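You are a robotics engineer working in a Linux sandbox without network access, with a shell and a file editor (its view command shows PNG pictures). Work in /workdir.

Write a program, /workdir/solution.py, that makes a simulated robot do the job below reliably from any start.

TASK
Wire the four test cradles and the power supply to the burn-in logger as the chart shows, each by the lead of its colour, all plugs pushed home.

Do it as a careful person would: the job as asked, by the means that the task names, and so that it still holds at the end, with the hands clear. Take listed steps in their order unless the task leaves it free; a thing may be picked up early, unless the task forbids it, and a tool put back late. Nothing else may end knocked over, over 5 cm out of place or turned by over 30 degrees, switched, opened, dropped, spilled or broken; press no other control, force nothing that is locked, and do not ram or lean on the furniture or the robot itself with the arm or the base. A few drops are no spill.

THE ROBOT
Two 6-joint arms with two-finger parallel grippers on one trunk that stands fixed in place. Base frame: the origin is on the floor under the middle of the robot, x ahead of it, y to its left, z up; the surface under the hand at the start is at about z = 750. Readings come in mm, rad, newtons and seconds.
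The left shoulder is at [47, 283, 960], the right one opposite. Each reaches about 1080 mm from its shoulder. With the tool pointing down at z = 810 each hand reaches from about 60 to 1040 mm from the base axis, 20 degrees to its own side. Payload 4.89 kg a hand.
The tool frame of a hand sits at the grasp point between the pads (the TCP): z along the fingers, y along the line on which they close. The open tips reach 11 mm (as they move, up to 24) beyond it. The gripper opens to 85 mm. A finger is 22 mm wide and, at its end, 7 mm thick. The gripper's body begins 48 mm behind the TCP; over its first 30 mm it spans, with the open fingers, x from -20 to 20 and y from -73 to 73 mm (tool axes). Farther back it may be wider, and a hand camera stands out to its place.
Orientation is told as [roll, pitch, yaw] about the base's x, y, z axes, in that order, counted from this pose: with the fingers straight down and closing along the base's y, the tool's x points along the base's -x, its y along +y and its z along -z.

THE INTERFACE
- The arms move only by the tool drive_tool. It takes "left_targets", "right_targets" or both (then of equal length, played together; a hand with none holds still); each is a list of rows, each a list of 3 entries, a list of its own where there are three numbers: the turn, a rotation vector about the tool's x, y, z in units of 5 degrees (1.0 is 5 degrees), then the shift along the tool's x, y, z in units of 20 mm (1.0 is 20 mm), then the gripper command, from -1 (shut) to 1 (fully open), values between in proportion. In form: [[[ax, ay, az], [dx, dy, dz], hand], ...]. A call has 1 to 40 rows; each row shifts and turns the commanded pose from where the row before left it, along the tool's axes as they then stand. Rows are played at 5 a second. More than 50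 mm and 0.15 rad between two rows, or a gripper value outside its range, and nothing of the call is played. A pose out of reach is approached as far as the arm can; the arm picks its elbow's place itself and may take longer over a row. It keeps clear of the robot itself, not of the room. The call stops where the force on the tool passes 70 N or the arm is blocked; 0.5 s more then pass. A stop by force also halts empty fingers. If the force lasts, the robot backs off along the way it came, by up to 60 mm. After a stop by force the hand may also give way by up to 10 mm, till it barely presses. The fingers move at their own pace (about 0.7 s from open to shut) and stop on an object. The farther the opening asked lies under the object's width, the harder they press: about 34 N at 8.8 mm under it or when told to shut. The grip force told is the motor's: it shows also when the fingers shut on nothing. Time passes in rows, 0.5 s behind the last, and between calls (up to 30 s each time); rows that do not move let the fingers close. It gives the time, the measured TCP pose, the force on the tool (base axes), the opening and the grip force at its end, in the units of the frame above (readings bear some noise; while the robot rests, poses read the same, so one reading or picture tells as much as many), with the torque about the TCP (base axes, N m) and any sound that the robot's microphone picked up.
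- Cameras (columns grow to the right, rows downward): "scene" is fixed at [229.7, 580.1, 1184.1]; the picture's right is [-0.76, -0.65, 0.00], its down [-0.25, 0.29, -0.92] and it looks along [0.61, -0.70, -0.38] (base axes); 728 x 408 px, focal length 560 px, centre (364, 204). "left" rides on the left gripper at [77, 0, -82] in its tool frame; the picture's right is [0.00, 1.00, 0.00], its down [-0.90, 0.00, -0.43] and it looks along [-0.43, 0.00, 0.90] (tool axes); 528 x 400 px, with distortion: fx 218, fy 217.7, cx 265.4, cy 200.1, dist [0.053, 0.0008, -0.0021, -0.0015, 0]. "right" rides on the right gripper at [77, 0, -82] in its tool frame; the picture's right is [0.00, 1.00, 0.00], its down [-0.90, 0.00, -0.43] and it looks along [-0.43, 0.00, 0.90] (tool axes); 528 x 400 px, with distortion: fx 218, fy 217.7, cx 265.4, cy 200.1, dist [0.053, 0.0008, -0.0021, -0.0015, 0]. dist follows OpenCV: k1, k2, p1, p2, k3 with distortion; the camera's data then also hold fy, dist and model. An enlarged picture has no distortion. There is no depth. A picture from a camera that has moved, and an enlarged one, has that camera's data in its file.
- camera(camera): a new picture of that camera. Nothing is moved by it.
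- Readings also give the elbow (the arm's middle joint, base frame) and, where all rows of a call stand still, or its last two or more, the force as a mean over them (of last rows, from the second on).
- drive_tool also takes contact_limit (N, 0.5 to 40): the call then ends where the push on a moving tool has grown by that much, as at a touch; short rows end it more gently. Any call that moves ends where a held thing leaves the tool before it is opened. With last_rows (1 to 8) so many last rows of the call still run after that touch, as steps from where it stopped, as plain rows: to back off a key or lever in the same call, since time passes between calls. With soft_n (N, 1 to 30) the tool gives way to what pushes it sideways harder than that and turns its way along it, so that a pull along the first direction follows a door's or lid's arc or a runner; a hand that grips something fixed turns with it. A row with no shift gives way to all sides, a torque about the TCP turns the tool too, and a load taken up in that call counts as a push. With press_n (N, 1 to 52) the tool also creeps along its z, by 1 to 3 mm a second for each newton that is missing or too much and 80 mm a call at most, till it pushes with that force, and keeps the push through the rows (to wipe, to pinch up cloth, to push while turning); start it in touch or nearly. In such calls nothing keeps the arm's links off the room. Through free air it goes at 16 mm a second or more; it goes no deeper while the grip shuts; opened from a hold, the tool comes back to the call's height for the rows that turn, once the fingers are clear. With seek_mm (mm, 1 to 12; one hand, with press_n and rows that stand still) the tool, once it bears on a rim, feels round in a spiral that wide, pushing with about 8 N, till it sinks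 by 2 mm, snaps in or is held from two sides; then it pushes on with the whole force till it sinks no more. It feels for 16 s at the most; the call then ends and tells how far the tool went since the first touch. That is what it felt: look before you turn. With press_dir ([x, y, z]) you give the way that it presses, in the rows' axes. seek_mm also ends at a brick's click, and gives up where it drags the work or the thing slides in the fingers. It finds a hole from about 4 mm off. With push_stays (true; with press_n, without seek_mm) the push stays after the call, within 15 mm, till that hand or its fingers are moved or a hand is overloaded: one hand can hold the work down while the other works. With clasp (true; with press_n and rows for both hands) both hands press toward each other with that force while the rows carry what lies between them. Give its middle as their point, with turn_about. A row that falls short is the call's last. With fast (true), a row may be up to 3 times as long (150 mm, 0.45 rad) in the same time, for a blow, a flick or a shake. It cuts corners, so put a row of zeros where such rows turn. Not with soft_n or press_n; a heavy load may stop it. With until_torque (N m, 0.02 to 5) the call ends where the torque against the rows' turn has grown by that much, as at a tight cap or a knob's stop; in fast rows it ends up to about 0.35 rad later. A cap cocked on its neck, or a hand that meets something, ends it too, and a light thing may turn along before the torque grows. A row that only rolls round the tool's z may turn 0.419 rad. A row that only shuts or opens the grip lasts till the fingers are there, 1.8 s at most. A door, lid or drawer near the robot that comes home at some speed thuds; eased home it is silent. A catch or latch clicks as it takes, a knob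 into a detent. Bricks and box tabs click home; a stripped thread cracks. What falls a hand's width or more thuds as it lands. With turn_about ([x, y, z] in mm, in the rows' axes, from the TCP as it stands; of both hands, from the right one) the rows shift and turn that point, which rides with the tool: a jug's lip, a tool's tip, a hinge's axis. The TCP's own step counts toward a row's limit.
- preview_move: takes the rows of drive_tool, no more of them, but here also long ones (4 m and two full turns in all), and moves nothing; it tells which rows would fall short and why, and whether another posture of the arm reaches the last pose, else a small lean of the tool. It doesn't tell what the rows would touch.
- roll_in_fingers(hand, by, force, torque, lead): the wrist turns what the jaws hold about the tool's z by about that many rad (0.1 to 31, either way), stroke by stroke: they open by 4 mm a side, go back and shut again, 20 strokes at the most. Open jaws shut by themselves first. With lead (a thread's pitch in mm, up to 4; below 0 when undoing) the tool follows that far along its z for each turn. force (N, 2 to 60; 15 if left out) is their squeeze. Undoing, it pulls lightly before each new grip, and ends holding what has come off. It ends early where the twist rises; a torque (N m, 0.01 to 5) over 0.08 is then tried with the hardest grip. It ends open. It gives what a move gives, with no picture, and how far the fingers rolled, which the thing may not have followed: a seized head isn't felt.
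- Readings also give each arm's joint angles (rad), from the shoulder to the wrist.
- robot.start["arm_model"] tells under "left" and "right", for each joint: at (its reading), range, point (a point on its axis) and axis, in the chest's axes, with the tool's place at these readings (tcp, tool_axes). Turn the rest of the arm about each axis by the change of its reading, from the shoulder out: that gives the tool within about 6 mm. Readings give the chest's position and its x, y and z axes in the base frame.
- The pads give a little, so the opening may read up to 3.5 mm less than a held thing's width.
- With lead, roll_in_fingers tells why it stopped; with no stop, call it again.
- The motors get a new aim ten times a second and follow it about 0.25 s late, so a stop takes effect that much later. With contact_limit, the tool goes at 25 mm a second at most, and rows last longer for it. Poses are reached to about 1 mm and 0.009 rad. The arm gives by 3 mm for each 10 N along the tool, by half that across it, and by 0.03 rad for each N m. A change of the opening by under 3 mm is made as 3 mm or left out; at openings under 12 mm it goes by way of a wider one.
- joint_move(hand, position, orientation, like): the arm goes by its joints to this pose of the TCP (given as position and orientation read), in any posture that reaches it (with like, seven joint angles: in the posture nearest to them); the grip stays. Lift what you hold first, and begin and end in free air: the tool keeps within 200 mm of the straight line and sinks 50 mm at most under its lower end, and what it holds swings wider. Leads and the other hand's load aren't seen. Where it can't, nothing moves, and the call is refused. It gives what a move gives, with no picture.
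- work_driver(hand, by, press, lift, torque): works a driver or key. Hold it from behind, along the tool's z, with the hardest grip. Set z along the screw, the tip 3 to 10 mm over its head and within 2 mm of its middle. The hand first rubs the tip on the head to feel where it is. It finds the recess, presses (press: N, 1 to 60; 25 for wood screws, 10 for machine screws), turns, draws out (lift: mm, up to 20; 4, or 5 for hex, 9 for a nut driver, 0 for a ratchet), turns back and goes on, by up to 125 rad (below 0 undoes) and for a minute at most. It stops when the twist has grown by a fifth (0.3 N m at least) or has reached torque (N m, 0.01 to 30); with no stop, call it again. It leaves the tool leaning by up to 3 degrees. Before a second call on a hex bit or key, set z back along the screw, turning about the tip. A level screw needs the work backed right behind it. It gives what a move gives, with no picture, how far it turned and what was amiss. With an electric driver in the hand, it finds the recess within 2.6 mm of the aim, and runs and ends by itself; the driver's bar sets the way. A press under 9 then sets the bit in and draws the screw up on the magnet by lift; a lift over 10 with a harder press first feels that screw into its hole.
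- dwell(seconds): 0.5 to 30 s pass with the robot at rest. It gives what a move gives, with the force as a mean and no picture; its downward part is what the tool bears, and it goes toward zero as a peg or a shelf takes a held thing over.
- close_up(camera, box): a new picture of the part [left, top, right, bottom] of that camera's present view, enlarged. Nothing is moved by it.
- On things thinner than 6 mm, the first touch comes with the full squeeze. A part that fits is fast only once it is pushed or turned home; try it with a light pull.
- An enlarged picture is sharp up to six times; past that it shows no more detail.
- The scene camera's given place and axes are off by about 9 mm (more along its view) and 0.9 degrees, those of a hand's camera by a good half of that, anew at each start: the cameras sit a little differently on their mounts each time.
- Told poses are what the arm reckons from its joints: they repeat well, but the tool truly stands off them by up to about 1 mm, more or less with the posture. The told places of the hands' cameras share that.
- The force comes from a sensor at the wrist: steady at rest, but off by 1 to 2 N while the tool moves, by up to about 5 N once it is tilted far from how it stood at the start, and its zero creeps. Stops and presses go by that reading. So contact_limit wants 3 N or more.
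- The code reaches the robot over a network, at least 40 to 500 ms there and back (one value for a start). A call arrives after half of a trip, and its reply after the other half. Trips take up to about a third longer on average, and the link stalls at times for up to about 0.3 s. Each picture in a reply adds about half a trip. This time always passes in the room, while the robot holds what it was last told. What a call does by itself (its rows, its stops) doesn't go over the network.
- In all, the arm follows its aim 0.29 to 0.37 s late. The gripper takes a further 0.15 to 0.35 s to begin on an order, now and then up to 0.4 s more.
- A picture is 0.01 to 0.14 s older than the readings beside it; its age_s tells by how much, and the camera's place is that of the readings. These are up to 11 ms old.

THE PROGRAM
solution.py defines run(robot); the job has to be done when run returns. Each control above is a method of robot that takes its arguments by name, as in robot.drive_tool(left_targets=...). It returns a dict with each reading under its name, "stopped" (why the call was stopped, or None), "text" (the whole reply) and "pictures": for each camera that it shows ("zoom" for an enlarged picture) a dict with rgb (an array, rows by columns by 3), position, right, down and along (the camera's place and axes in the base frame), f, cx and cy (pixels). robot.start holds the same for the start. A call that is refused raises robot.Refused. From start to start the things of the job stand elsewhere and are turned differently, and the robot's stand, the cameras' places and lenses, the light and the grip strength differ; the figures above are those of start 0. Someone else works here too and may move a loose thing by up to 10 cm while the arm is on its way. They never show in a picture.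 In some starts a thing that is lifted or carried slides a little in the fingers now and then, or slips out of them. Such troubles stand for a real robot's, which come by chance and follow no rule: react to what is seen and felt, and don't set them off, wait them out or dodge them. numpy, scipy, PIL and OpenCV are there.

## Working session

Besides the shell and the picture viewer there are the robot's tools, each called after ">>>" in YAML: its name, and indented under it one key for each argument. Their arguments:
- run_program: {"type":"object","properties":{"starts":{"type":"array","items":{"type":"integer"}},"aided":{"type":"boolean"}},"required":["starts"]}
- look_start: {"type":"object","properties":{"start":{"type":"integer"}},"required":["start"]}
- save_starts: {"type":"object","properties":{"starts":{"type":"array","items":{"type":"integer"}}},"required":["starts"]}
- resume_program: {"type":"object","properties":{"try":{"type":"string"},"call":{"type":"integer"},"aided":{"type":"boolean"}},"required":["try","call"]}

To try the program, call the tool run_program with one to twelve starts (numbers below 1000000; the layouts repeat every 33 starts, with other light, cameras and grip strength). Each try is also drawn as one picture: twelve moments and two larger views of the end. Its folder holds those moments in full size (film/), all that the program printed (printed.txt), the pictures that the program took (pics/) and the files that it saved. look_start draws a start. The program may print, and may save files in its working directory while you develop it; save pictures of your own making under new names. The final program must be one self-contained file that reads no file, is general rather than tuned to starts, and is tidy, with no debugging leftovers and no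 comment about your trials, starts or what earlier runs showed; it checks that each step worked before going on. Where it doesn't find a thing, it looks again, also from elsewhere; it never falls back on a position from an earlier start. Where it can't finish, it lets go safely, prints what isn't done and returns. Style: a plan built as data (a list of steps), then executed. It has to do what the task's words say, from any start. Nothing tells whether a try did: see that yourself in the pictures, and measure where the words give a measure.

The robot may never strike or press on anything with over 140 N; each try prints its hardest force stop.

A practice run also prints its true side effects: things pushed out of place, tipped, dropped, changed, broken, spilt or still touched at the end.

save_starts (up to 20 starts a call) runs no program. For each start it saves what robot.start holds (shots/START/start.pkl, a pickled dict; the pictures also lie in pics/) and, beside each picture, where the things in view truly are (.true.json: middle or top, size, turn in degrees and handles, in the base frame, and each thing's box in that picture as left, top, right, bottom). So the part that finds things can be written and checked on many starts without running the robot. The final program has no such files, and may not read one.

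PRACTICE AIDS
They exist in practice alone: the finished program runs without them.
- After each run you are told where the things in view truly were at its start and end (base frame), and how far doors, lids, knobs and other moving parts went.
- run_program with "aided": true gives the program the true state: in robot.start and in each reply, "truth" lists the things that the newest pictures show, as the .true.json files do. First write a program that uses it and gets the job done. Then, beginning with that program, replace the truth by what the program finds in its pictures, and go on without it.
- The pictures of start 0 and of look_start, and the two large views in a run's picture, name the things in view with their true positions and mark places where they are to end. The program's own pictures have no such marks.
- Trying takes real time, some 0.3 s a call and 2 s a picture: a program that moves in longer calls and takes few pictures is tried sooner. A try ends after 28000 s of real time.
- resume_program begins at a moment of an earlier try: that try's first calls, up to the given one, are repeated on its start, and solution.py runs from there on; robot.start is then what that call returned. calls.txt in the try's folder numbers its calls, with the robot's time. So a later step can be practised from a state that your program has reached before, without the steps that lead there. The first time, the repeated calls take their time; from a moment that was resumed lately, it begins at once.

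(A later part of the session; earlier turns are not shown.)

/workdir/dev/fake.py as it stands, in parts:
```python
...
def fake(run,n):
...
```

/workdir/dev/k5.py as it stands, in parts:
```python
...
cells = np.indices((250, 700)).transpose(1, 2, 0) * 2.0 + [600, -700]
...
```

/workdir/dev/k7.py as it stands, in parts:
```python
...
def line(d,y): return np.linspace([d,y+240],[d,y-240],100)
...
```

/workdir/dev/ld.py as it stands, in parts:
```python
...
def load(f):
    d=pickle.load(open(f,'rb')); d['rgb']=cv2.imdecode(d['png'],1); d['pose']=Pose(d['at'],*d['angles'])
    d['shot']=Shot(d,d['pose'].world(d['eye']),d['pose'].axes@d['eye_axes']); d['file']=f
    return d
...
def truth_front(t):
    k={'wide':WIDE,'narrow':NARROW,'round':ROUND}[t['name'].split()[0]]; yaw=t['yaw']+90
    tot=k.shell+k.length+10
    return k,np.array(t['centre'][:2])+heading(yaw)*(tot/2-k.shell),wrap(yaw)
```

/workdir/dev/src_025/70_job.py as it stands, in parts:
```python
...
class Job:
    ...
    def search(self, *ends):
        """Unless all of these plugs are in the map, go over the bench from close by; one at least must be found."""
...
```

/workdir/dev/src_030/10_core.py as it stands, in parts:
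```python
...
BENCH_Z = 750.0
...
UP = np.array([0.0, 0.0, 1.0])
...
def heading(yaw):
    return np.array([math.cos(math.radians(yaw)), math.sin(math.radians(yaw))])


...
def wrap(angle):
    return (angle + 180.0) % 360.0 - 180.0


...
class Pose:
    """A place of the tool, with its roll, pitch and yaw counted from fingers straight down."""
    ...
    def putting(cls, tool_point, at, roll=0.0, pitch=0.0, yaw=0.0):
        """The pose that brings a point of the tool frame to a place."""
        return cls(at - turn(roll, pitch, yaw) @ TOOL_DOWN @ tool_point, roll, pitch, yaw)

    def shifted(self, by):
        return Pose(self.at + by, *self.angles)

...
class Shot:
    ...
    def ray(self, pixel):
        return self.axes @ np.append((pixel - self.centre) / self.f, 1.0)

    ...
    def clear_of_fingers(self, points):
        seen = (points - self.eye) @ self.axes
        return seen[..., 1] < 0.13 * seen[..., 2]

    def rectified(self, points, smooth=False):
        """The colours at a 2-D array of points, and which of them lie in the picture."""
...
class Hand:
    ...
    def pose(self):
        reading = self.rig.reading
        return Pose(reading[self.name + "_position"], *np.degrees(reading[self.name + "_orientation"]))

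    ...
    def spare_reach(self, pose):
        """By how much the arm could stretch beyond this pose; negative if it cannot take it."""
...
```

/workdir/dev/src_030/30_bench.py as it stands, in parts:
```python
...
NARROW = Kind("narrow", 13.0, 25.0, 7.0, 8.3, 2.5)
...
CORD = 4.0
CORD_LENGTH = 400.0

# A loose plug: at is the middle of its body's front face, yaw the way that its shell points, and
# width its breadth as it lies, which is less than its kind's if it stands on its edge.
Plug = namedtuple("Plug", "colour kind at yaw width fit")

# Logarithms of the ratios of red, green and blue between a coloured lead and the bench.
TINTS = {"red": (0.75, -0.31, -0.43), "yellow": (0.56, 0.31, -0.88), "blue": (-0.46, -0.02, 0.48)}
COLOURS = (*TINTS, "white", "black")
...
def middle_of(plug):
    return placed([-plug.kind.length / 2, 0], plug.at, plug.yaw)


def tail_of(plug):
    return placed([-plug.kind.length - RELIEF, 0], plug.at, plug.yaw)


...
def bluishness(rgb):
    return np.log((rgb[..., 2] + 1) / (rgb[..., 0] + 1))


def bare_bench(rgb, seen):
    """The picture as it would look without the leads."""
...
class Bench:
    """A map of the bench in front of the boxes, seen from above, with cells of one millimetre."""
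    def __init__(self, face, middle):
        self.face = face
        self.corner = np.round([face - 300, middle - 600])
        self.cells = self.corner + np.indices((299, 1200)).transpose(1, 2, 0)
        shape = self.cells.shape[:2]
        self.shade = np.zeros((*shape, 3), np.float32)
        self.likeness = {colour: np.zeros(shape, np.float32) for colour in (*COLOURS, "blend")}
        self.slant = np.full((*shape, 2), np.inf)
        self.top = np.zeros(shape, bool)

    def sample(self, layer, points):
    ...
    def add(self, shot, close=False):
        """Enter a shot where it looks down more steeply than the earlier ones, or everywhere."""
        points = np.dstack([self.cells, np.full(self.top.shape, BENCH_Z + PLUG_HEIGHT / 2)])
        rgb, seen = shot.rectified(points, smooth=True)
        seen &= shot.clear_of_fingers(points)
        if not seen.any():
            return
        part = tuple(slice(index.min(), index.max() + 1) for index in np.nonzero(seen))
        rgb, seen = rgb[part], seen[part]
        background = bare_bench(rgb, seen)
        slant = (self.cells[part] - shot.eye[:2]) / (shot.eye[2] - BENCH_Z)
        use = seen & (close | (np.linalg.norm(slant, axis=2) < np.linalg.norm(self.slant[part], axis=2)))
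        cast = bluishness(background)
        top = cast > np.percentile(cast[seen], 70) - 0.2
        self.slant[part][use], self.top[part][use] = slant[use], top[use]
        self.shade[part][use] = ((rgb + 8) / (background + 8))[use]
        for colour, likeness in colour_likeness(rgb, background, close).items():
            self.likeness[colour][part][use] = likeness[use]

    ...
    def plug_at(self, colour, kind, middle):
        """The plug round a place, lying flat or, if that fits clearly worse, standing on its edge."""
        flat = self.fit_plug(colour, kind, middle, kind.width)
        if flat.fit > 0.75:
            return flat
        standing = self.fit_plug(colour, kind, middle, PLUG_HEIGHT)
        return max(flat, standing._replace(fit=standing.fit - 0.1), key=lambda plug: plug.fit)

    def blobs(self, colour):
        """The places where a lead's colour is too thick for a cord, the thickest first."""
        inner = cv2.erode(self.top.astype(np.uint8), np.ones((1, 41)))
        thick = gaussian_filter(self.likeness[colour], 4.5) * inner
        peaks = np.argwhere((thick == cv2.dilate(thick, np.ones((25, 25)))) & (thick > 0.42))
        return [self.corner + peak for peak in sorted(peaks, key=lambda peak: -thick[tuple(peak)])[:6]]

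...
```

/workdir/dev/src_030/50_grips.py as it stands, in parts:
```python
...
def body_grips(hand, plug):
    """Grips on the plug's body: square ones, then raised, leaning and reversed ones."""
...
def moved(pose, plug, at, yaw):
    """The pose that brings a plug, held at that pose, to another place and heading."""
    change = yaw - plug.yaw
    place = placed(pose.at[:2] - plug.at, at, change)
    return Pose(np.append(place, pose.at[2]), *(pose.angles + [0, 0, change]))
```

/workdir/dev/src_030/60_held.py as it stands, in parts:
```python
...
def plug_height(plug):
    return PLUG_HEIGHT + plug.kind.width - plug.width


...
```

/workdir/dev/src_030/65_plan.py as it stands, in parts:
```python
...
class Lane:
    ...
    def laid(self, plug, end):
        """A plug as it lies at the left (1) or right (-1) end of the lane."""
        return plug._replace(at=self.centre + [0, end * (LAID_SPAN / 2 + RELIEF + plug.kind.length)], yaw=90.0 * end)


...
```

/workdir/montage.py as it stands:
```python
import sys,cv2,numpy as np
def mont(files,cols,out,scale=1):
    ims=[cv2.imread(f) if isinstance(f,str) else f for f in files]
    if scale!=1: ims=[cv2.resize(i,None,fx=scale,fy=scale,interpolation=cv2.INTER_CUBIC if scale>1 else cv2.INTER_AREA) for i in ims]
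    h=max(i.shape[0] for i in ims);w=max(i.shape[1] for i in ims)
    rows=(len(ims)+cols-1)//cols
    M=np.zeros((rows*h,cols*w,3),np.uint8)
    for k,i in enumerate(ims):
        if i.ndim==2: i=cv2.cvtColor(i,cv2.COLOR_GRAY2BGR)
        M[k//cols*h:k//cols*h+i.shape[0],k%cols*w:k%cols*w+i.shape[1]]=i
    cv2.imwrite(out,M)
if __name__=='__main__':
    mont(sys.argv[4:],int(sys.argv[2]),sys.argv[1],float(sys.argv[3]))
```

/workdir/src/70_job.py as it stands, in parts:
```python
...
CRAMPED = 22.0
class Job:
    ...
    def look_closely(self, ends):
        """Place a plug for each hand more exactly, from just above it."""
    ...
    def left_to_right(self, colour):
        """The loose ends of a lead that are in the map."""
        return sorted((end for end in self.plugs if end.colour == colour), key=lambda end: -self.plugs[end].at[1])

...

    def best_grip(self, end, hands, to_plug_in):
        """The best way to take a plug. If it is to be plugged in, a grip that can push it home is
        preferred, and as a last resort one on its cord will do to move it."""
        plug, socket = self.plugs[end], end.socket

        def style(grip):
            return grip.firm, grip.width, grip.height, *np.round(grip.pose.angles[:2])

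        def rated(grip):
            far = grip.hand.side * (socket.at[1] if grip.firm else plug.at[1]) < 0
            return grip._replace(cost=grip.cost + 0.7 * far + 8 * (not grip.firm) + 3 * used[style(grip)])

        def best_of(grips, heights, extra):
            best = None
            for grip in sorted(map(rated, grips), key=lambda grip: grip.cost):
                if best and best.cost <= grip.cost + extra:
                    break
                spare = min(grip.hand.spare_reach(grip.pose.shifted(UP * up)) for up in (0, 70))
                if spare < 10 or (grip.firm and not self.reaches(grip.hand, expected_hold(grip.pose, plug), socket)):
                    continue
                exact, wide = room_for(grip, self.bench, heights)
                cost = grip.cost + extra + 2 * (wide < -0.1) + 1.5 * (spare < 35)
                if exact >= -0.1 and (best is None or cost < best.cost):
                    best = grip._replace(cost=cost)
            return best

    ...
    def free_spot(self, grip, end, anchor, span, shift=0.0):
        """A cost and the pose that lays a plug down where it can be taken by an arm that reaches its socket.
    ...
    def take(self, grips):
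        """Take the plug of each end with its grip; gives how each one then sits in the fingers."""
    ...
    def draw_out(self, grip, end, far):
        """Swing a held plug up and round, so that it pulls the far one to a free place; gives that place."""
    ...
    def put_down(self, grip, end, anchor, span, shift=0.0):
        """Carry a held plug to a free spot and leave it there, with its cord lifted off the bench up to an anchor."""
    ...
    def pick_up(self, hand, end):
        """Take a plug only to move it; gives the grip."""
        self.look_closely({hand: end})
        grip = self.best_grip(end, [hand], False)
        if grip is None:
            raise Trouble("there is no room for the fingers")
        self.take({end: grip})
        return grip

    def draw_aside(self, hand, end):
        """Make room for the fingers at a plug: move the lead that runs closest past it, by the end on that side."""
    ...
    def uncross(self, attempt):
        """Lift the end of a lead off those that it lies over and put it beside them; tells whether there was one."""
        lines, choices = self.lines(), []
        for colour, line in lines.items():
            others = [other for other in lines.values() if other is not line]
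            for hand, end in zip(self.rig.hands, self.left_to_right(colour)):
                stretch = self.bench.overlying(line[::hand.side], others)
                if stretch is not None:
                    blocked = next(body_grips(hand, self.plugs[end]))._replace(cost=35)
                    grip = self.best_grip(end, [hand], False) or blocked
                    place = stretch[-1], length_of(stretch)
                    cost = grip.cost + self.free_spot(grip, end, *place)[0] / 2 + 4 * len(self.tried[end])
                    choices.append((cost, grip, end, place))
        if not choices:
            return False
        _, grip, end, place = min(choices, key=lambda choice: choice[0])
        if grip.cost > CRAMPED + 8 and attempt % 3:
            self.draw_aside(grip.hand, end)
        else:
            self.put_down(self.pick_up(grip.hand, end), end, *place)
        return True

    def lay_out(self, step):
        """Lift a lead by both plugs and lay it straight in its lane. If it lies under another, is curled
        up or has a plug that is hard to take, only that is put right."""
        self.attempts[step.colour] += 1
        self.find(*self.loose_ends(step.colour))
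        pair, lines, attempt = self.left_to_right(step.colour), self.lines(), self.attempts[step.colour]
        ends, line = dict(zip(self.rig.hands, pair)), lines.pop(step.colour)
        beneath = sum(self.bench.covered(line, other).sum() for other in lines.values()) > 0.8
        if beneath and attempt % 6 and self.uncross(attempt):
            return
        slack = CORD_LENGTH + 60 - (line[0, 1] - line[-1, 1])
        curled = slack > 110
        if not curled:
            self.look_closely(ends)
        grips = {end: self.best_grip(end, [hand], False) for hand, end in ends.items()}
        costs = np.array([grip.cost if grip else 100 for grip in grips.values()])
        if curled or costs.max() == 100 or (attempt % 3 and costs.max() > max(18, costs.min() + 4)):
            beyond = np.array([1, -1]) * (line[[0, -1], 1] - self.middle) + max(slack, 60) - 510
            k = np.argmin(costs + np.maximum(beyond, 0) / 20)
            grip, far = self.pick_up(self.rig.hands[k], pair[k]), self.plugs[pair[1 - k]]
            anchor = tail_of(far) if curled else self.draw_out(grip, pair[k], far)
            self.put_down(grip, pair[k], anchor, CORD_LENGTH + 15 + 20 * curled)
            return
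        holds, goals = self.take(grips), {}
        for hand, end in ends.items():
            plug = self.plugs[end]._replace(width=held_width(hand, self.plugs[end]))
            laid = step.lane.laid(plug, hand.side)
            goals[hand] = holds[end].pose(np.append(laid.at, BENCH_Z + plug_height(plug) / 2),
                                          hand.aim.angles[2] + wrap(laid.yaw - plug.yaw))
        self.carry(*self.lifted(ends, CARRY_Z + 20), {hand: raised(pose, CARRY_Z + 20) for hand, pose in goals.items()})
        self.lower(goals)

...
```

View /workdir/v/a.png

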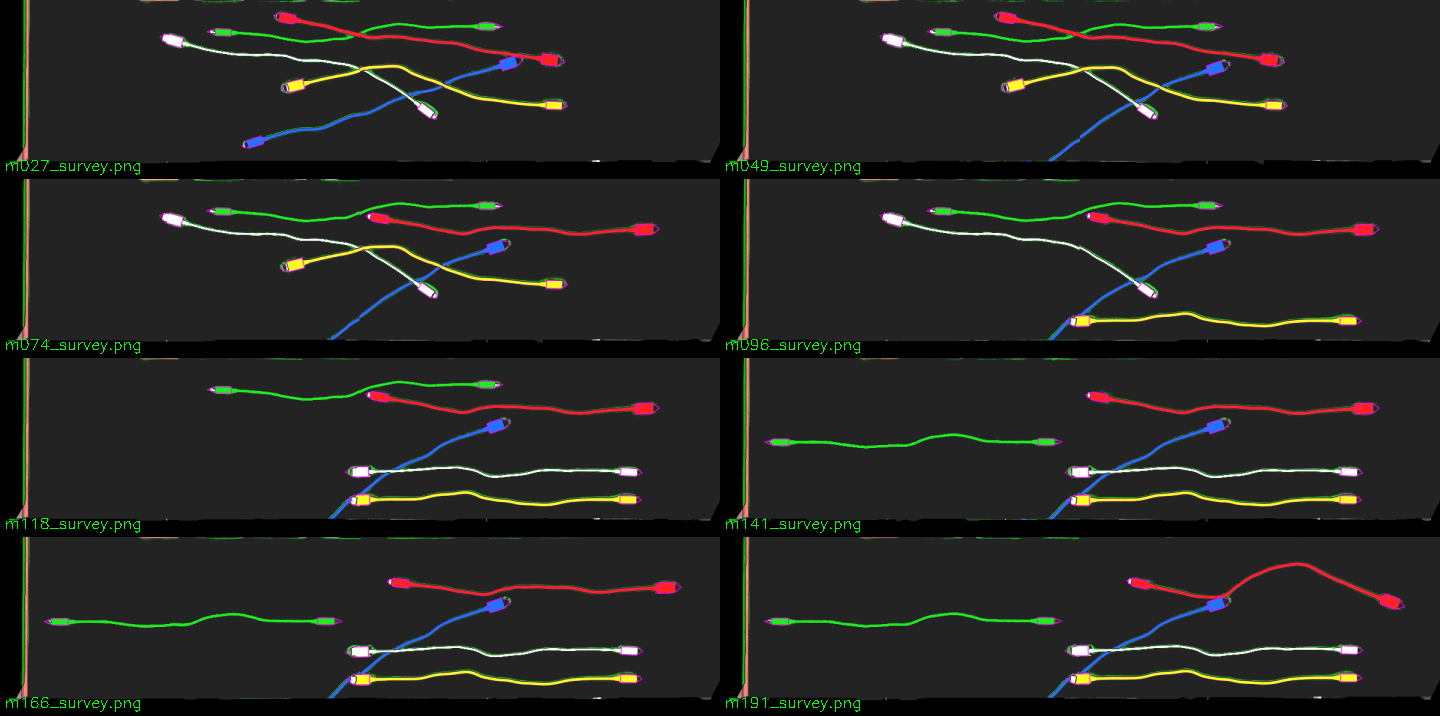

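```bash
cd /workdir; cat dev/fake.py; cat > /tmp/c.py <<'E'
exec(open('/workdir/dev/fake.py').read())
E

```

```text
exec(open('/workdir/dev/ld.py').read())
import re,types
def fake(run,n):
    st=pickle.load(open('shots/0/start.pkl','rb')); j=Job(Rig(types.SimpleNamespace(start=st)))
    fs=sorted(glob.glob(run+'/p*_survey_?.pk'),key=lambda f:int(re.search(r'/p(\d+)_',f)[1])); fs=[f for f in fs if int(re.search(r'/p(\d+)_',f)[1])<=n][-4:]
    ds=[load(f) for f in fs]; mid=np.mean([d['shot'].eye for d in ds],0); j.face=50*round((mid[0]+170)/50)+5; j.middle=25*round(mid[1]/25)
    j.sockets=[Socket(k,None,{None:np.array([j.face,y+j.middle+25,792.])}) for k,y in zip([ROUND,NARROW,NARROW,ROUND,WIDE,WIDE,WIDE,WIDE,NARROW,NARROW],[310,210,105,5,-39.5,-78.5,-117.5,-156.5,-255,-360])]
    j.wiring={c:[j.sockets[i] for i in v] for c,v in dict(black=[0,3],red=[1,5],blue=[2,4],yellow=[8,7],white=[9,6]).items()}
    j.bench=Bench(j.face,j.middle)
    for d in ds: j.enter(d['shot'])
    j.match_plugs(); return j
```

```bash
cd /workdir; cat > /tmp/c.py <<'E'
exec(open('/workdir/dev/fake.py').read())
j=fake('runs/025_start252',170); print(j.face,j.middle)
for hand in j.rig.hands:
  print(hand.name,'y:', list(range(-400,60,40)))
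  for x in (660,700,740,780,820,860,880):
    row=''
    for y in range(-400,60,40):
        y=y*hand.side
        plug=Plug('red',NARROW,np.array([x,y+0.]),90.*hand.side,13,1)
        gs=list(body_grips(hand,plug)); sp=lambda g:min(hand.spare_reach(g.pose.shifted(UP*u)) for u in (0,70))
        first=sp(gs[0]); best=max(sp(g) for g in gs[::7])
        mx,my=middle_of(plug)
        look=max(hand.spare_reach(Pose.putting(hand.eye,np.array([min(mx-25+3.5*p,j.face-50),my,975+p]),pitch=p)) for p in (0,-10,-20,-28))
        row+=' %4.0f/%4.0f/%4.0f'%(first,best,look)
    print(x,row)
E
python /tmp/c.py | cut -c1-190
```

```text
905 -125
left y: [-400, -360, -320, -280, -240, -200, -160, -120, -80, -40, 0, 40]
660  -171/ -55/ -45 -138/ -22/ -10 -105/  11/  24  -73/  43/  57  -42/  75/  90  -11/ 106/ 122   20/ 137/ 153   49/ 166/ 184   77/ 194/ 214  105/ 222/ 242  131/ 247/ 270  157/ 272/ 296
700  -193/ -78/ -65 -161/ -45/ -31 -129/ -13/   2  -98/  19/  34  -67/  50/  66  -37/  80/  97   -8/ 109/ 128   21/ 137/ 157   49/ 165/ 186   75/ 191/ 213  101/ 216/ 240  125/ 239/ 264
740  -217/-101/ -87 -185/ -69/ -54 -154/ -38/ -22 -123/  -7/  10  -93/  23/  41  -64/  52/  72  -35/  81/ 101   -8/ 108/ 130   19/ 134/ 157   45/ 159/ 183   69/ 183/ 209   93/ 205/ 232
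780  -241/-125/-110 -210/ -94/ -77 -180/ -64/ -46 -150/ -34/ -15 -120/  -4/  15  -92/  24/  45  -64/  51/  73  -37/  78/ 101  -12/ 103/ 127   13/ 127/ 153   37/ 150/ 177   59/ 171/ 199
820  -266/-151/-133 -236/-120/-102 -206/ -90/ -71 -177/ -61/ -41 -148/ -33/ -12 -121/  -5/  17  -94/  21/  44  -68/  47/  71  -43/  71/  96  -19/  94/ 121    4/ 116/ 144   26/ 136/ 166
860  -292/-177/-158 -263/-147/-128 -233/-118/ -98 -205/ -90/ -68 -177/ -62/ -40 -150/ -36/ -12 -124/ -10/  15  -99/  15/  40  -75/  38/  65  -51/  60/  88  -29/  81/ 111   -8/ 101/ 131
880  -306/-190/-171 -276/-161/-141 -247/-132/-111 -219/-104/ -82 -192/ -77/ -54 -165/ -51/ -27 -139/ -26/  -1 -115/  -1/  25  -91/  22/  49  -68/  43/  72  -46/  64/  94  -26/  83/ 114
right y: [-400, -360, -320, -280, -240, -200, -160, -120, -80, -40, 0, 40]
660  -171/ -53/ -45 -138/ -22/ -11 -106/   9/  23  -73/  38/  57  -42/  70/  90  -11/ 101/ 122   19/ 131/ 153   49/ 160/ 184   77/ 188/ 213  105/ 216/ 242  131/ 241/ 269  157/ 266/ 295
700  -194/ -78/ -65 -161/ -48/ -32 -129/ -18/   1  -98/  14/  34  -67/  44/  66  -37/  74/  97   -8/ 104/ 128   21/ 132/ 157   48/ 159/ 186   75/ 185/ 213  100/ 209/ 239  125/ 233/ 264
740  -217/-105/ -87 -185/ -74/ -54 -154/ -43/ -22 -123/ -12/  10  -94/  18/  41  -64/  47/  71  -36/  75/ 101   -8/ 102/ 129   19/ 128/ 157   44/ 153/ 183   69/ 177/ 208   92/ 199/ 232
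780  -241/-130/-110 -210/ -99/ -78 -180/ -69/ -46 -150/ -39/ -15 -121/ -10/  15  -92/  18/  44  -65/  45/  73  -38/  72/ 100  -12/  97/ 127   13/ 121/ 152   37/ 143/ 176   59/ 165/ 199
820  -267/-156/-134 -236/-125/-102 -206/ -96/ -72 -177/ -67/ -41 -149/ -39/ -12 -121/ -11/  16  -94/  15/  44  -68/  41/  71  -43/  65/  96  -19/  88/ 121    4/ 110/ 144   26/ 130/ 165
860  -293/-182/-158 -263/-152/-128 -234/-123/ -98 -205/ -95/ -69 -177/ -68/ -40 -151/ -41/ -12 -124/ -16/  14  -99/   9/  40  -75/  32/  65  -52/  54/  88  -30/  75/ 110   -9/  95/ 131
880  -306/-195/-171 -276/-166/-141 -248/-138/-111 -220/-110/ -82 -192/ -83/ -54 -166/ -57/ -27 -140/ -32/  -1 -115/  -8/  24  -91/  15/  49  -68/  37/  72  -46/  58/  93  -26/  78/ 114
```

```bash
cd /workdir; python - <<'E'
import pickle,glob,re,collections
FM=pickle.load(open('dev/fm.pk','rb')); print({k:(int(v[0]),int(v[1])) for k,v in FM.items()})
for f in sorted(glob.glob('runs/02[1-9]_*/log.txt')):
    n=int(f.split('start')[1].split('/')[0]); step=None; c=collections.Counter()
    for l in open(f):
        if l.startswith('==='): step=' '.join(l.split()[5:])
        if 'out of reach' in l and l.startswith('  #'): c[step]+=1
    if c: print(f[5:17],n%33,FM[n%33],dict(c))
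E
cat runs/030_*/printed.txt | sort | uniq -c; grep -c . runs/030_*/calls.txt | tr '\n' ' '
```

```text
{0: (854, -25), 1: (855, -26), 2: (855, -26), 3: (854, -26), 4: (855, -26), 5: (855, -25), 6: (855, -76), 7: (854, -26), 8: (905, -75), 9: (855, 74), 10: (904, -125), 11: (904, -76), 12: (854, -25), 13: (854, -26), 14: (854, -75), 15: (905, -75), 16: (904, -76), 17: (855, -125), 18: (855, -75), 19: (854, 25), 20: (854, -75), 21: (904, -125), 22: (855, -25), 23: (855, 25), 24: (854, 24), 25: (855, -75), 26: (854, -26), 27: (854, -25), 28: (855, -125), 29: (854, 75), 30: (854, -26), 31: (855, -25), 32: (854, 24)}
022_start227 29 (np.float64(854.0), np.float64(75.0)) {'black lay y=352 depth 140': 10}
025_start248 17 (np.float64(855.0), np.float64(-125.0)) {None: 4}
025_start252 21 (np.float64(904.0), np.float64(-125.0)) {None: 4, 'white lay y=-351 depth 190': 10, 'red lay y=153 depth 190': 32}
025_start261 30 (np.float64(854.0), np.float64(-26.0)) {None: 4}
025_start275 11 (np.float64(904.0), np.float64(-76.0)) {None: 4}
026_start248 17 (np.float64(855.0), np.float64(-125.0)) {None: 4}
026_start252 21 (np.float64(904.0), np.float64(-125.0)) {None: 4, 'red lay y=-351 depth 140': 32}
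026_start261 30 (np.float64(854.0), np.float64(-26.0)) {None: 4}
026_start275 11 (np.float64(904.0), np.float64(-76.0)) {None: 4}
      1 not done: a wide plug of the white lead is not in its socket
      1 not done: a wide plug of the yellow lead is not in its socket
     16 setback with the black lead: the plug is not where it was
      8 setback with the red lead: an arm was held up on its way
     23 setback with the white lead: a plug was not found
     24 setback with the yellow lead: a plug was not found
runs/030_start512/calls.txt:409 runs/030_start513/calls.txt:385 runs/030_start514/calls.txt:387 runs/030_start515/calls.txt:406 runs/030_start516/calls.txt:547 runs/030_start517/calls.txt:395 runs/030_start518/calls.txt:382 runs/030_start519/calls.txt:1969 runs/030_start520/calls.txt:380 runs/030_start521/calls.txt:455 runs/030_start522/calls.txt:408 runs/030_start523/calls.txt:383 
```

```bash
cd /workdir; grep -A42 "step black lay y=352 depth 140" runs/022_start227/log.txt | head -48 | cut -c1-260 | grep -v "pic p"; echo; sed -n 419,452p runs/025_start252/log.txt | cut -c1-260 | grep -v "pic p" | tail -24
```

```text
=== #49 t=92 real=109 step black lay y=352 depth 140
  #50 99.3 l 5 [859.5, 318.6, 889.8] [ 0.1  0.  -0.1] F [0.1, -0.2, -0.9] gap 85.2 0.1   
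  #50 99.3 r 5 [884.6, -126.0, 893.8] [ 0.  -0.1 -0.2] F [-1.2, 0.5, -0.3] gap 85.2 0.1   
> close r-black(812,333,92|0.88)
> close r-black(831,-137,-88|0.90)
> best (0.2s) left shift w11 open20.0 [808.  318.7 776.9] [-10.   0.  91.] h0 cost 13.0
> best (0.6s) right shift w11 open17.5 [ 821.8 -122.6  777.8] [ 17.   0. -88.] h0 cost 23.6
  #53 106.0 r 12 [431.1, -341.4, 1040.5] [-0.1 -0.1 -0.2] F [-1.1, 0.4, 0.2] gap 85.2 0.1   
  #54 107.2 l 1 [862.2, 319.0, 889.6] [ 0.1  0.  -0.1] F [0.2, 0.1, 0.0] gap 85.2 0.0   
> close r-black(812,333,92|0.89)
> best (0.1s) left shift w11 open20.0 [808.1 318.7 776.9] [-10.   0.  91.] h0 cost 13.0
> grip left shift w11 open20.0 [808.1 318.7 776.9] [-10.   0.  91.] h0 cost 13.0
  #56 112.3 l 15 [808.1, 319.1, 832.2] [-9.8  0.  91.5] F [1.0, 0.4, 0.1] gap 20.4 0.0   
  #57 115.4 l 2 [807.9, 319.0, 782.8] [-9.8  0.  91.5] F [0.7, 0.8, 0.2] gap 20.0 0.2 {'contact_limit': 6.0}  
  #58 118.1 l 4 [808.9, 319.0, 775.1] [-9.8  0.  91.5] F [0.4, 0.6, 0.9] gap 20.4 0.1 {'contact_limit': 6.0}  
  #59 120.2 l 2 [808.8, 319.1, 775.4] [-10.3   0.   91.5] F [0.9, 0.7, 1.1] gap 11.6 37.2   
> took 11.6 [-14.1   0.   21.2]
  #60 123.6 l 2 [808.1, 318.8, 832.3] [-10.2   0.   91.5] F [1.1, 0.5, -0.1] gap 11.6 36.8 {'contact_limit': 6.0}  
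  #61 125.6 l 1 [784.7, 318.1, 832.4] [-9.8  0.  92. ] F [0.4, 0.5, -0.3] gap 11.6 36.0 {'contact_limit': 6.0}  
  #62 142.7 l 9 [469.5, 171.4, 1033.0] [-10.2   0.  142.4] F [0.1, 0.7, -0.9] gap 11.6 36.5 {'contact_limit': 6.0}  
> draw_out [ 829. -101.] [719. -15.]
> spot (0.2s) black cost 47 [711. 396. 777.] [-10.   0.  91.] anchor [719. -15.] span 415
  #63 144.1 l 1 [469.6, 171.4, 1033.1] [-10.2   0.  142.4] F [0.2, 0.3, -1.2] gap 11.6 36.2 {'contact_limit': 6.0}  
  #64 156.0 l 7 [712.9, 292.9, 1022.7] [-10.1   0.   90.3] F [0.2, 0.7, -0.4] gap 11.6 37.2 {'contact_limit': 6.0}  
  #65 165.7 l 5 [709.9, 395.8, 831.7] [-10.1   0.   90.4] F [-0.1, 0.6, 0.6] gap 11.2 37.1 {'contact_limit': 6.0}  
  #66 168.6 l 2 [710.3, 396.1, 786.9] [-10.1   0.   90.4] F [0.6, 0.4, -0.2] gap 11.2 36.1 {'contact_limit': 6.0}  
  #67 170.4 l 4 [710.3, 396.1, 777.0] [-10.    0.   90.8] F [0.8, 0.7, 0.2] gap 11.2 37.1 {'contact_limit': 6.0}  
  #68 172.2 l 2 [710.6, 396.1, 778.0] [-10.    0.   90.9] F [0.4, 0.2, 0.2] gap 17.2 0.1   
  #69 174.3 l 1 [710.5, 396.0, 802.6] [-10.    0.   90.9] F [0.5, 0.5, -0.5] gap 17.2 0.0 {'contact_limit': 8}  
  #70 175.7 l 2 [710.3, 396.0, 872.6] [-10.    0.   90.9] F [0.7, 0.5, -1.0] gap 17.2 0.1   
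> put_down None [17.2, 85.2]
  #71 179.6 l 13 [755.0, 322.1, 1034.6] [-0.1 -0.1  0.1] F [-0.1, -0.2, 0.2] gap 84.8 0.1   
  #71 179.6 r 13 [760.5, -177.6, 1039.7] [-0.1  0.   0.2] F [-1.4, 0.0, 0.2] gap 85.2 0.1   
> survey (2.6s) w-red(772,-199,-88|0.90) n-red(754,271,91|0.87) w-yellow(620,81,92|0.70) n-yellow(617,-384,-91|0.86) w-blue(791,-116,-86|0.89) n-blue(764,353,92|0.88) w-white(662,379,88|0.90) n-white(648,-90,-93|0.89) r-black(711,408,90|0.70) r-black(778,-32,-
> make_plan blue>L236 black>L140 white>R190 red>L190 | black/red 3.6
=== #75 t=180 real=262 step blue lay y=352 depth 236
--
=== #98 t=240 real=348 step black lay y=352 depth 140
  #99 248.5 l 5 [762.1, 393.1, 889.1] [ 0.1 -0.1  0. ] F [-0.1, -0.5, 0.1] gap 85.2 0.1   
  #99 248.5 r 5 [822.8, -27.4, 894.9] [ 0.2 -0.1 -0.1] F [-1.0, 0.6, -0.4] gap 85.2 0.0   

> grip right shift w13 open22.0 [ 713.3 -560.4  776.6] [  0. -22. -88.] h0 cost 8.9
  #258 605.5 l 15 [681.3, -168.6, 795.9] [  0.1 -21.8  57.8] F [0.3, -0.4, 0.6] gap 25.6 0.1   
  #258 605.5 r 15 [713.8, -560.6, 796.2] [ -0.2 -22.4 -87.7] F [0.6, -0.6, 1.1] gap 22.0 0.1   
  #259 607.1 l 1 [681.2, -168.5, 782.9] [  0.1 -21.8  57.8] F [-0.3, -0.4, 1.1] gap 25.6 0.1 {'contact_limit': 6.0}  
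  #260 609.9 l 4 [681.9, -169.1, 776.4] [  0.  -22.4  57.8] F [2.0, 1.5, 3.1] gap 25.6 0.1 {'contact_limit': 6.0}  
  #261 611.9 l 2 [681.1, -169.6, 776.6] [  0.  -22.5  57.9] F [-1.2, 0.1, 5.5] gap 17.2 33.9   
> took 17.2 [-13.9   0.   29.9]
  #262 613.5 r 1 [713.4, -560.9, 782.5] [  0.2 -22.2 -88.2] F [0.0, -0.7, 1.8] gap 22.0 0.0 {'contact_limit': 6.0}  
  #263 615.3 r 4 [712.9, -560.8, 776.7] [  0.1 -22.2 -88.2] F [0.2, -0.6, 2.3] gap 22.0 0.1 {'contact_limit': 6.0}  
  #264 617.3 r 2 [712.5, -560.5, 776.9] [  0.  -22.2 -88.1] F [-1.0, 0.0, 4.2] gap 12.8 34.3   
> took 12.8 [-13.3   0.   29.6]
  #265 621.4 l 2 [681.2, -169.6, 850.6] [ -0.1 -22.4  57.9] F [-0.2, -0.6, 0.2] gap 16.8 34.4 {'contact_limit': 6.0}  
  #265 621.4 r 2 [713.0, -560.3, 852.0] [  0.1 -22.2 -88.1] F [0.2, -0.4, 0.4] gap 12.8 33.5 {'contact_limit': 6.0}  
  #266 624.0 l 5 [705.8, -146.3, 851.0] [ -0.4 -22.2  83.7] F [-0.3, -1.2, -0.3] gap 16.8 33.4 {'contact_limit': 6.0}  ['left hand out of reach, approached as far as the arm can: row 5 (row 5: joint 3 at its end (1 is at the shoulder); short by 9.0 mm and 0.12
  #266 624.0 r 5 [713.9, -559.5, 852.0] [  0.1 -22.1 -89.9] F [0.1, -0.2, 0.9] gap 12.8 33.5 {'contact_limit': 6.0}  ['left hand out of reach, approached as far as the arm can: row 5 (row 5: joint 3 at its end (1 is at the shoulder); short by 9.0 mm and 0.122 
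  #267 625.3 l 1 [706.4, -145.0, 851.2] [ -0.4 -22.1  84.5] F [-0.4, -0.8, 1.0] gap 16.8 33.5 {'contact_limit': 6.0}  ['left hand out of reach, approached as far as the arm can: row 1 (row 1: joint 3 at its end (1 is at the shoulder); short by 8.0 mm and 0.105
  #267 625.3 r 1 [714.4, -559.9, 852.5] [  0.1 -22.1 -90.2] F [0.2, -0.6, 0.5] gap 12.8 33.5 {'contact_limit': 6.0}  ['left hand out of reach, approached as far as the arm can: row 1 (row 1: joint 3 at its end (1 is at the shoulder); short by 8.0 mm and 0.105 
  #268 626.5 l 1 [706.5, -143.7, 851.1] [ -0.5 -22.1  85.5] F [0.1, -0.8, 1.3] gap 16.8 33.9 {'contact_limit': 6.0}  ['left hand out of reach, approached as far as the arm can: row 1 (row 1: joint 3 at its end (1 is at the shoulder); short by 7.0 mm and 0.087 
  #268 626.5 r 1 [714.5, -559.8, 852.5] [  0.1 -22.1 -90.3] F [0.2, -0.5, 0.4] gap 12.8 34.3 {'contact_limit': 6.0}  ['left hand out of reach, approached as far as the arm can: row 1 (row 1: joint 3 at its end (1 is at the shoulder); short by 7.0 mm and 0.087 
  #269 627.8 l 1 [707.6, -142.7, 850.9] [ -0.7 -21.9  86.3] F [-0.5, -1.1, 0.7] gap 16.8 33.6 {'contact_limit': 6.0}  ['left hand out of reach, approached as far as the arm can: row 1 (row 1: joint 3 at its end (1 is at the shoulder); short by 7.0 mm and 0.07 
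  #269 627.8 r 1 [714.5, -559.8, 852.5] [  0.1 -22.1 -90.3] F [0.2, -0.2, 0.2] gap 12.8 33.4 {'contact_limit': 6.0}  ['left hand out of reach, approached as far as the arm can: row 1 (row 1: joint 3 at its end (1 is at the shoulder); short by 7.0 mm and 0.07 r
!!! do: the plug was held back
  #270 629.0 l 1 [707.5, -142.6, 850.9] [ -0.7 -21.9  86.3] F [-0.6, -1.4, 0.8] gap 16.8 33.7 {'contact_limit': 6.0}  
  #270 629.0 r 1 [714.5, -559.8, 852.5] [  0.1 -22.1 -90.3] F [0.2, -0.3, 0.1] gap 12.8 33.7 {'contact_limit': 6.0}  
```

```bash
cd /workdir; python - <<'E'
import re
p='src/30_bench.py'; s=open(p).read()
s=s.replace('''        self.top = np.zeros(shape, bool)
''','''        self.top = (face - self.cells[..., 0] < BENCH_DEPTH) & (self.cells[..., 1] - middle < BENCH_END)
''')
s=s.replace('''        cast = bluishness(background)
        top = cast > np.percentile(cast[seen], 70) - 0.2
        self.slant[part][use], self.top[part][use] = slant[use], top[use]
''','''        self.slant[part][use] = slant[use]
''')
s=s.replace('''CORD_LENGTH = 400.0

''','''CORD_LENGTH = 400.0

# How far the bench top extends before the row of boxes, and to the left of that row's middle.
BENCH_DEPTH = 266.0
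BENCH_END = 552.0

''')
open(p,'w').write(s)
p='src/70_job.py'; s=open(p).read()
s=s.replace('''    def best_grip(self, end, hands, to_plug_in):
        """The best way to take a plug. If it is to be plugged in, a grip that can push it home is
        preferred, and as a last resort one on its cord will do to move it."""
        plug, socket = self.plugs[end], end.socket
''','''    def taker(self, hand, end):
        """The hand on a plug's side, or the other one if the plug has strayed out of its reach."""
        other = self.rig.other(hand)
        spare = {each: max(each.spare_reach(grip.pose.shifted(UP * 70))
                           for grip in itertools.islice(body_grips(each, self.plugs[end]), 2))
                 for each in (hand, other)}
        return other if spare[hand] < min(10, spare[other]) else hand

    def best_grip(self, end, hands, to_plug_in, laid=None):
        """The best way to take a plug, and to reach the place where it is to be laid, if there is one.

        If it is to be plugged in, a grip that can push it home is preferred, and as a last resort one
        on its cord will do to move it.
        """
        plug, socket = self.plugs[end], end.socket
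''')
s=s.replace('''                spare = min(grip.hand.spare_reach(grip.pose.shifted(UP * up)) for up in (0, 70))
''','''                poses = [moved(grip.pose, plug, stop.at, plug.yaw + wrap(stop.yaw - plug.yaw))
                         for stop in (plug, laid) if stop]
                spare = min(grip.hand.spare_reach(pose.shifted(UP * up)) for pose in poses for up in (0, 70))
''')
s=s.replace('''        """Take a plug only to move it; gives the grip."""
        self.look_closely({hand: end})
''','''        """Take the plug on a hand's side of a lead only to move it; gives the grip."""
        hand = self.taker(hand, end)
        self.look_closely({hand: end})
''')
s=s.replace('''                    grip = self.best_grip(end, [hand], False) or blocked
''','''                    grip = self.best_grip(end, [self.taker(hand, end)], False) or blocked
''')
s=s.replace('''                    choices.append((cost, grip, end, place))''','''                    choices.append((cost, hand, grip, end, place))''')
s=s.replace('''        _, grip, end, place = min(choices, key=lambda choice: choice[0])
        if grip.cost > CRAMPED + 8 and attempt % 3:
            self.draw_aside(grip.hand, end)
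        else:
            self.put_down(self.pick_up(grip.hand, end), end, *place)
''','''        _, hand, grip, end, place = min(choices, key=lambda choice: choice[0])
        if grip.cost > CRAMPED + 8 and attempt % 3:
            self.draw_aside(hand, end)
        else:
            self.put_down(self.pick_up(hand, end), end, *place)
''')
old=s[s.index("        slack = CORD_LENGTH + 60 - (line"):s.index("        holds, goals = self.take(grips), {}")]
new='''        slack = CORD_LENGTH + 60 - (line[0, 1] - line[-1, 1])
        takers = [self.taker(hand, end) for hand, end in ends.items()]
        curled, strayed = slack > 110, np.not_equal(takers, self.rig.hands)
        in_order = not (curled or strayed.any())
        if in_order:
            self.look_closely(ends)
        grips = {end: self.best_grip(end, [hand], False, in_order and step.lane.laid(self.plugs[end], hand.side))
                 for hand, end in zip(takers, pair)}
        costs = np.array([grip.cost if grip else 100 for grip in grips.values()])
        if not in_order or costs.max() == 100 or (attempt % 3 and costs.max() > max(18, costs.min() + 4)):
            beyond = np.array([1, -1]) * (line[[0, -1], 1] - self.middle) + max(slack, 60) - 510
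            k = np.argmin(costs + np.maximum(beyond, 0) / 20 - 15 * strayed)
            grip, far = self.pick_up(self.rig.hands[k], pair[k]), self.plugs[pair[1 - k]]
            anchor = tail_of(far) if curled else self.draw_out(grip, pair[k], far)
            shift = strayed[k] * np.array([-80, -80 * grip.hand.side])
            self.put_down(grip, pair[k], anchor, CORD_LENGTH + 15 + 20 * curled, shift)
            return
'''
s=s.replace(old,new)
s=s.replace('''If it lies under another, is curled
        up or has a plug that is hard to take, only that is put right."""''','''If it lies under another, is curled
        up or has a plug that is hard to take or to reach, only that is put right."""''')
open(p,'w').write(s)
E
cat > /tmp/c.py <<'E'
exec(open('/workdir/dev/fake.py').read())
j=fake('runs/025_start252',170); print(j.face,j.middle)
hand=j.rig.hands[0]
print('y:', list(range(-280,100,40)))
for yaw in (90,50,130):
  for x in (660,740,820,880):
    row=''
    for y in range(-280,100,40):
        plug=Plug('red',NARROW,np.array([x,y+0.]),yaw*1.,13,1)
        gs=list(itertools.islice(body_grips(hand,plug),2)); sp=lambda g:hand.spare_reach(g.pose.shifted(UP*70))
        row+=' %4.0f/%4.0f'%(sp(gs[0]),sp(gs[1]))
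    print(yaw,x,row)
for n in (27,74,141,166,191,216):
    j=fake('runs/025_start252',n)
    for c in COLOURS:
        pair=j.left_to_right(c)
        t=[j.taker(h,e) for h,e in zip(j.rig.hands,pair)]
        if len(pair)==2 and np.not_equal(t,j.rig.hands).any():
            k=int(np.argmax(np.not_equal(t,j.rig.hands))); g=j.best_grip(pair[k],[t[k]],False)
            print(n,c,[h.name for h in t],j.plugs[pair[k]].at,g and (g.cost,g.pose.at,g.pose.angles))
            if g:
                j.make_room=j.carry=lambda *a:None; g.hand.aim=g.pose
                a=j.draw_out(g,pair[k],j.plugs[pair[1-k]]); print('  ',tail_of(j.plugs[pair[1-k]]),a,j.free_spot(g,pair[k],a,415,np.array([-80,-80*g.hand.side]))[1].at)
E
python /tmp/c.py | cut -c1-190
```

```text
905 -125
y: [-280, -240, -200, -160, -120, -80, -40, 0, 40, 80]
90 660   -73/  38  -42/  67  -11/  95   20/ 122   49/ 148   77/ 172  105/ 195  131/ 217  157/ 237  181/ 254
90 740  -123/ -19  -93/   9  -64/  35  -35/  60   -8/  84   19/ 106   45/ 127   69/ 147   93/ 165  115/ 181
90 820  -177/ -78 -148/ -53 -121/ -28  -94/  -5  -68/  17  -43/  38  -19/  58    4/  76   26/  92   46/ 107
90 880  -219/-125 -192/-101 -165/ -77 -139/ -55 -115/ -34  -91/ -14  -68/   4  -46/  21  -26/  37   -6/  50
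50 660   -22/   3   11/  31   43/  59   74/  85  104/ 110  133/ 134  162/ 156  189/ 177  215/ 196  240/ 213
50 740   -70/ -54  -39/ -28   -9/  -2   20/  22   48/  45   76/  67  102/  88  127/ 107  151/ 124  174/ 140
50 820  -122/-115  -93/ -90  -65/ -66  -37/ -43  -11/ -22   15/  -1   39/  18   63/  35   85/  52  105/  66
50 880  -164/-162 -136/-138 -109/-115  -82/ -93  -57/ -73  -33/ -54  -10/ -36   13/ -19   33/  -4   53/  10
130 660  -100/  51 -100/  81 -100/ 110 -100/ 138   21/ 166   48/ 192   73/ 216   98/ 240  121/ 261  143/ 281
130 740  -100/  -3 -100/  25 -100/  52  -65/  78  -39/ 104  -14/ 128   10/ 150   32/ 171   54/ 191   74/ 209
130 820  -100/ -61 -177/ -35 -151/  -9 -126/  15 -102/  39  -78/  61  -56/  82  -35/ 101  -15/ 119    4/ 135
130 880  -249/-107 -223/ -81 -198/ -57 -173/ -34 -150/ -11 -128/   9 -107/  29  -87/  47  -68/  64  -50/  79
74 red ['right', 'right'] [ 839.08 -146.21] (np.float64(8.875), array([ 834.78, -169.42,  776.65]), array([  0. , -22. ,  79.5]))
   [ 817.3  -576.02] [ 811.12 -526.41] [ 809.03 -144.67  776.65]
141 red ['right', 'right'] [ 839.28 -145.71] (np.float64(8.0), array([ 835.49, -166.15,  776.32]), array([  0. , -15. ,  79.5]))
   [ 817.2  -575.71] [ 809.82 -516.17] [ 787.89 -102.71  776.32]
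166 red ['right', 'right'] [ 827.02 -180.89] (np.float64(8.0), array([ 824.49, -201.53,  776.32]), array([  0., -15.,  83.]))
   [ 817.   -612.21] [ 818.16 -562.23] [ 758.08 -145.44  776.32]
191 red ['right', 'right'] [ 827.41 -213.6 ] (np.float64(8.0), array([ 822.91, -233.89,  776.32]), array([  0. , -15. ,  77.5]))
   [ 802.85 -620.76] [ 805.86 -570.85] [ 763.98 -157.1   776.32]
216 red ['right', 'right'] [ 823.08 -252.61] (np.float64(8.0), array([ 819.29, -273.05,  776.32]), array([  0. , -15. ,  79.5]))
   [ 786.39 -630.71] [ 791.22 -580.94] [ 757.94 -168.93  776.32]
```

```bash
cd /workdir; python - <<'E'
p='src/70_job.py'; s=open(p).read()
s=s.replace('''        grips = {end: self.best_grip(end, [hand], False, in_order and step.lane.laid(self.plugs[end], hand.side))
                 for hand, end in zip(takers, pair)}
''','''        laid = {end: step.lane.laid(self.plugs[end], hand.side) for hand, end in ends.items() if in_order}
        grips = {end: self.best_grip(end, [hand], False, laid.get(end)) for hand, end in zip(takers, pair)}
''')
s=s.replace('''            laid = step.lane.laid(plug, hand.side)
            goals[hand] = holds[end].pose(np.append(laid.at, BENCH_Z + plug_height(plug) / 2),
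                                          hand.aim.angles[2] + wrap(laid.yaw - plug.yaw))
''','''            goals[hand] = holds[end].pose(np.append(laid[end].at, BENCH_Z + plug_height(plug) / 2),
                                          hand.aim.angles[2] + wrap(laid[end].yaw - plug.yaw))
''')
open(p,'w').write(s)
E
cat > dev/mkds.py <<'E'
exec(open('/workdir/dev/ld.py').read())
import re
FM=pickle.load(open('dev/fm.pk','rb'))
out=[]
for run in sorted(glob.glob('runs/*_start*')):
    if int(run[5:8])<15: continue
    n=int(run.split('start')[1]); face,mid=FM[n%33]; cnt=Counter()
    for f in sorted(glob.glob(run+'/p*_look_closely_?.pk'),key=lambda f:int(re.search(r'/p(\d+)_',f)[1])):
        d=pickle.load(open(f,'rb'))
        if not d.get('truth'): continue
        d=load(f); s=d['shot']; T=d['truth']; T=T['things'] if isinstance(T,dict) else T
        c=s.ray(np.array(s.rgb.shape[1::-1])/2); c=s.eye+c*(754-s.eye[2])/c[2]
        P=[t for t in T if t['name'].endswith('plug') and np.linalg.norm(np.array(t['centre'][:2])-c[:2])<45 and t['centre'][2]<757 and abs(t['tilt']-90)<6]
        for t in P:
            col=t['name'].split()[1]
            if col not in ('black','white') or cnt[col]>=5: continue
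            cnt[col]+=1
            b=Bench(face,mid); pts=np.dstack([b.cells,np.full(b.top.shape,754.5)])
            rgb,seen=s.rectified(pts,True); seen&=s.clear_of_fingers(pts)
            part=tuple(slice(i.min(),i.max()+1) for i in np.nonzero(seen)); rgb,seen=rgb[part],seen[part]
            out.append(dict(f=f,n=n,t=t,col=col,rgb=rgb.astype('f2'),seen=seen,bg=bare_bench(rgb,seen).astype('u1'),corner=b.cells[part][0,0],eye=s.eye))
pickle.dump(out,open('dev/ds.pk','wb')); print(len(out),Counter(o['col'] for o in out),len({o['n'] for o in out}))
E
time python dev/mkds.py
```

```text
bash: 12577 Killed                     python dev/mkds.py

real	3m29.993s
user	0m24.826s
sys	1m27.006s
```

```bash
cd /workdir; sed -i 's/seen=seen,/seen=seen.copy(),/; s/corner=b.cells\[part\]\[0,0\]/corner=b.cells[part][0,0].copy()/' dev/mkds.py; time python dev/mkds.py; ls -la dev/ds.pk; free -m
```

```text
640 Counter({'white': 323, 'black': 317}) 65
-rw-r--r-- 1 agent agent 268286351 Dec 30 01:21 dev/ds.pk
               total        used        free      shared  buff/cache   available
Mem:            3984         470        2579          13        1168        3513
Swap:              0           0           0
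real	0m34.126s
user	0m29.638s
sys	0m3.256s
```

```bash
cd /workdir; cat > dev/ev.py <<'E'
exec(open('/workdir/dev/ld.py').read())
DS=pickle.load(open('dev/ds.pk','rb'))
def bench_of(o,fn):
    b=Bench.__new__(Bench); b.corner=o['corner']; sh=o['seen'].shape; b.cells=b.corner+np.indices(sh).transpose(1,2,0)
    b.slant=(b.cells-o['eye'][:2])/(o['eye'][2]-750); b.top=np.ones(sh,bool)
    b.likeness={c:(l*o['seen']).astype('f4') for c,l in fn(o['rgb'].astype('f4'),o['bg'].astype('f4'),True).items()}
    return b
def one(o,fn):
    b=bench_of(o,fn); k,front,yaw=truth_front(o['t']); mid=front-heading(yaw)*k.length/2
    bl=[x for x in b.blobs(o['col']) if np.linalg.norm(x-mid)<40]
    if not bl: return (99,99,99,0)
    p=max((b.plug_at(o['col'],k,x) for x in bl),key=lambda p:p.fit); d=middle_of(p)-mid
    return (d@heading(yaw),d@heading(yaw+90),wrap(p.yaw-yaw),p.fit)
def run_all(fn,col,name='',show=8):
    S=[o for o in DS if o['col']==col]; R=np.array([one(o,fn) for o in S]); A=abs(R)
    print(name,col,len(S),'along',np.percentile(A[:,0],[50,90,98]),'across',np.percentile(A[:,1],[50,90,98]),'yaw',np.percentile(A[:,2],[50,90,98]),'fit',np.percentile(R[:,3],[2,10,50]))
    for i in np.argsort(-(A[:,1]+A[:,0]/2+A[:,2]/4+5*np.maximum(0.7-R[:,3],0)))[:show]: print('   ',i,S[i]['f'][5:],R[i])
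    return S,R
E
cat > /tmp/d.py <<'E'
exec(open('/workdir/dev/ev.py').read())
run_all(colour_likeness,sys.argv[1],'old')
E
(python /tmp/d.py black > /tmp/o1 &  python /tmp/d.py white > /tmp/o2; wait); cat /tmp/o1 /tmp/o2
```

```text
old black 317 along [0.42 1.12 1.44] across [0.5  1.24 1.82] yaw [0.5 1.5 2.5] fit [0.72 0.8  0.89]
    9 015_start41/p210_look_closely_r.pk [-0.73 -0.22 16.    0.77]
    8 015_start41/p156_look_closely_r.pk [-0.48  2.55  3.    0.74]
    283 028_start202/p144_look_closely_l.pk [ 1.14 -1.74 -2.5   0.83]
    212 024_start310/p138_look_closely_r.pk [-0.78  2.17  1.    0.88]
    291 029_start202/p143_look_closely_l.pk [ 0.24 -1.71 -3.    0.8 ]
    240 025_start248/p647_look_closely_l.pk [0.83 1.99 0.5  0.83]
    182 023_start241/p149_look_closely_r.pk [ 1.72 -1.27 -1.5   0.92]
    135 021_start215/p144_look_closely_r.pk [0.87 1.87 0.5  0.91]
old white 323 along [0.39 1.01 1.54] across [0.52 1.29 1.99] yaw [0.5 1.  1.5] fit [0.82 0.94 0.97]
    238 025_start245/p1062_look_closely_r.pk [-1.04  2.2  60.5   0.81]
    259 025_start275/p421_look_closely_r.pk [-1.5   0.78 56.5   0.81]
    237 025_start245/p822_look_closely_r.pk [-0.62  2.16 51.5   0.81]
    258 025_start275/p383_look_closely_l.pk [ 1.47 -0.04 13.    0.84]
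    33 018_start35/p029_look_closely_l.pk [ 0.08  2.56 -0.5   0.94]
    277 026_start254/p110_look_closely_l.pk [2.18 1.26 1.   1.  ]
    140 021_start215/p304_look_closely_r.pk [-0.38 -2.21 -0.5   0.97]
    184 023_start241/p195_look_closely_r.pk [-1.75  1.34 -1.    0.97]
```

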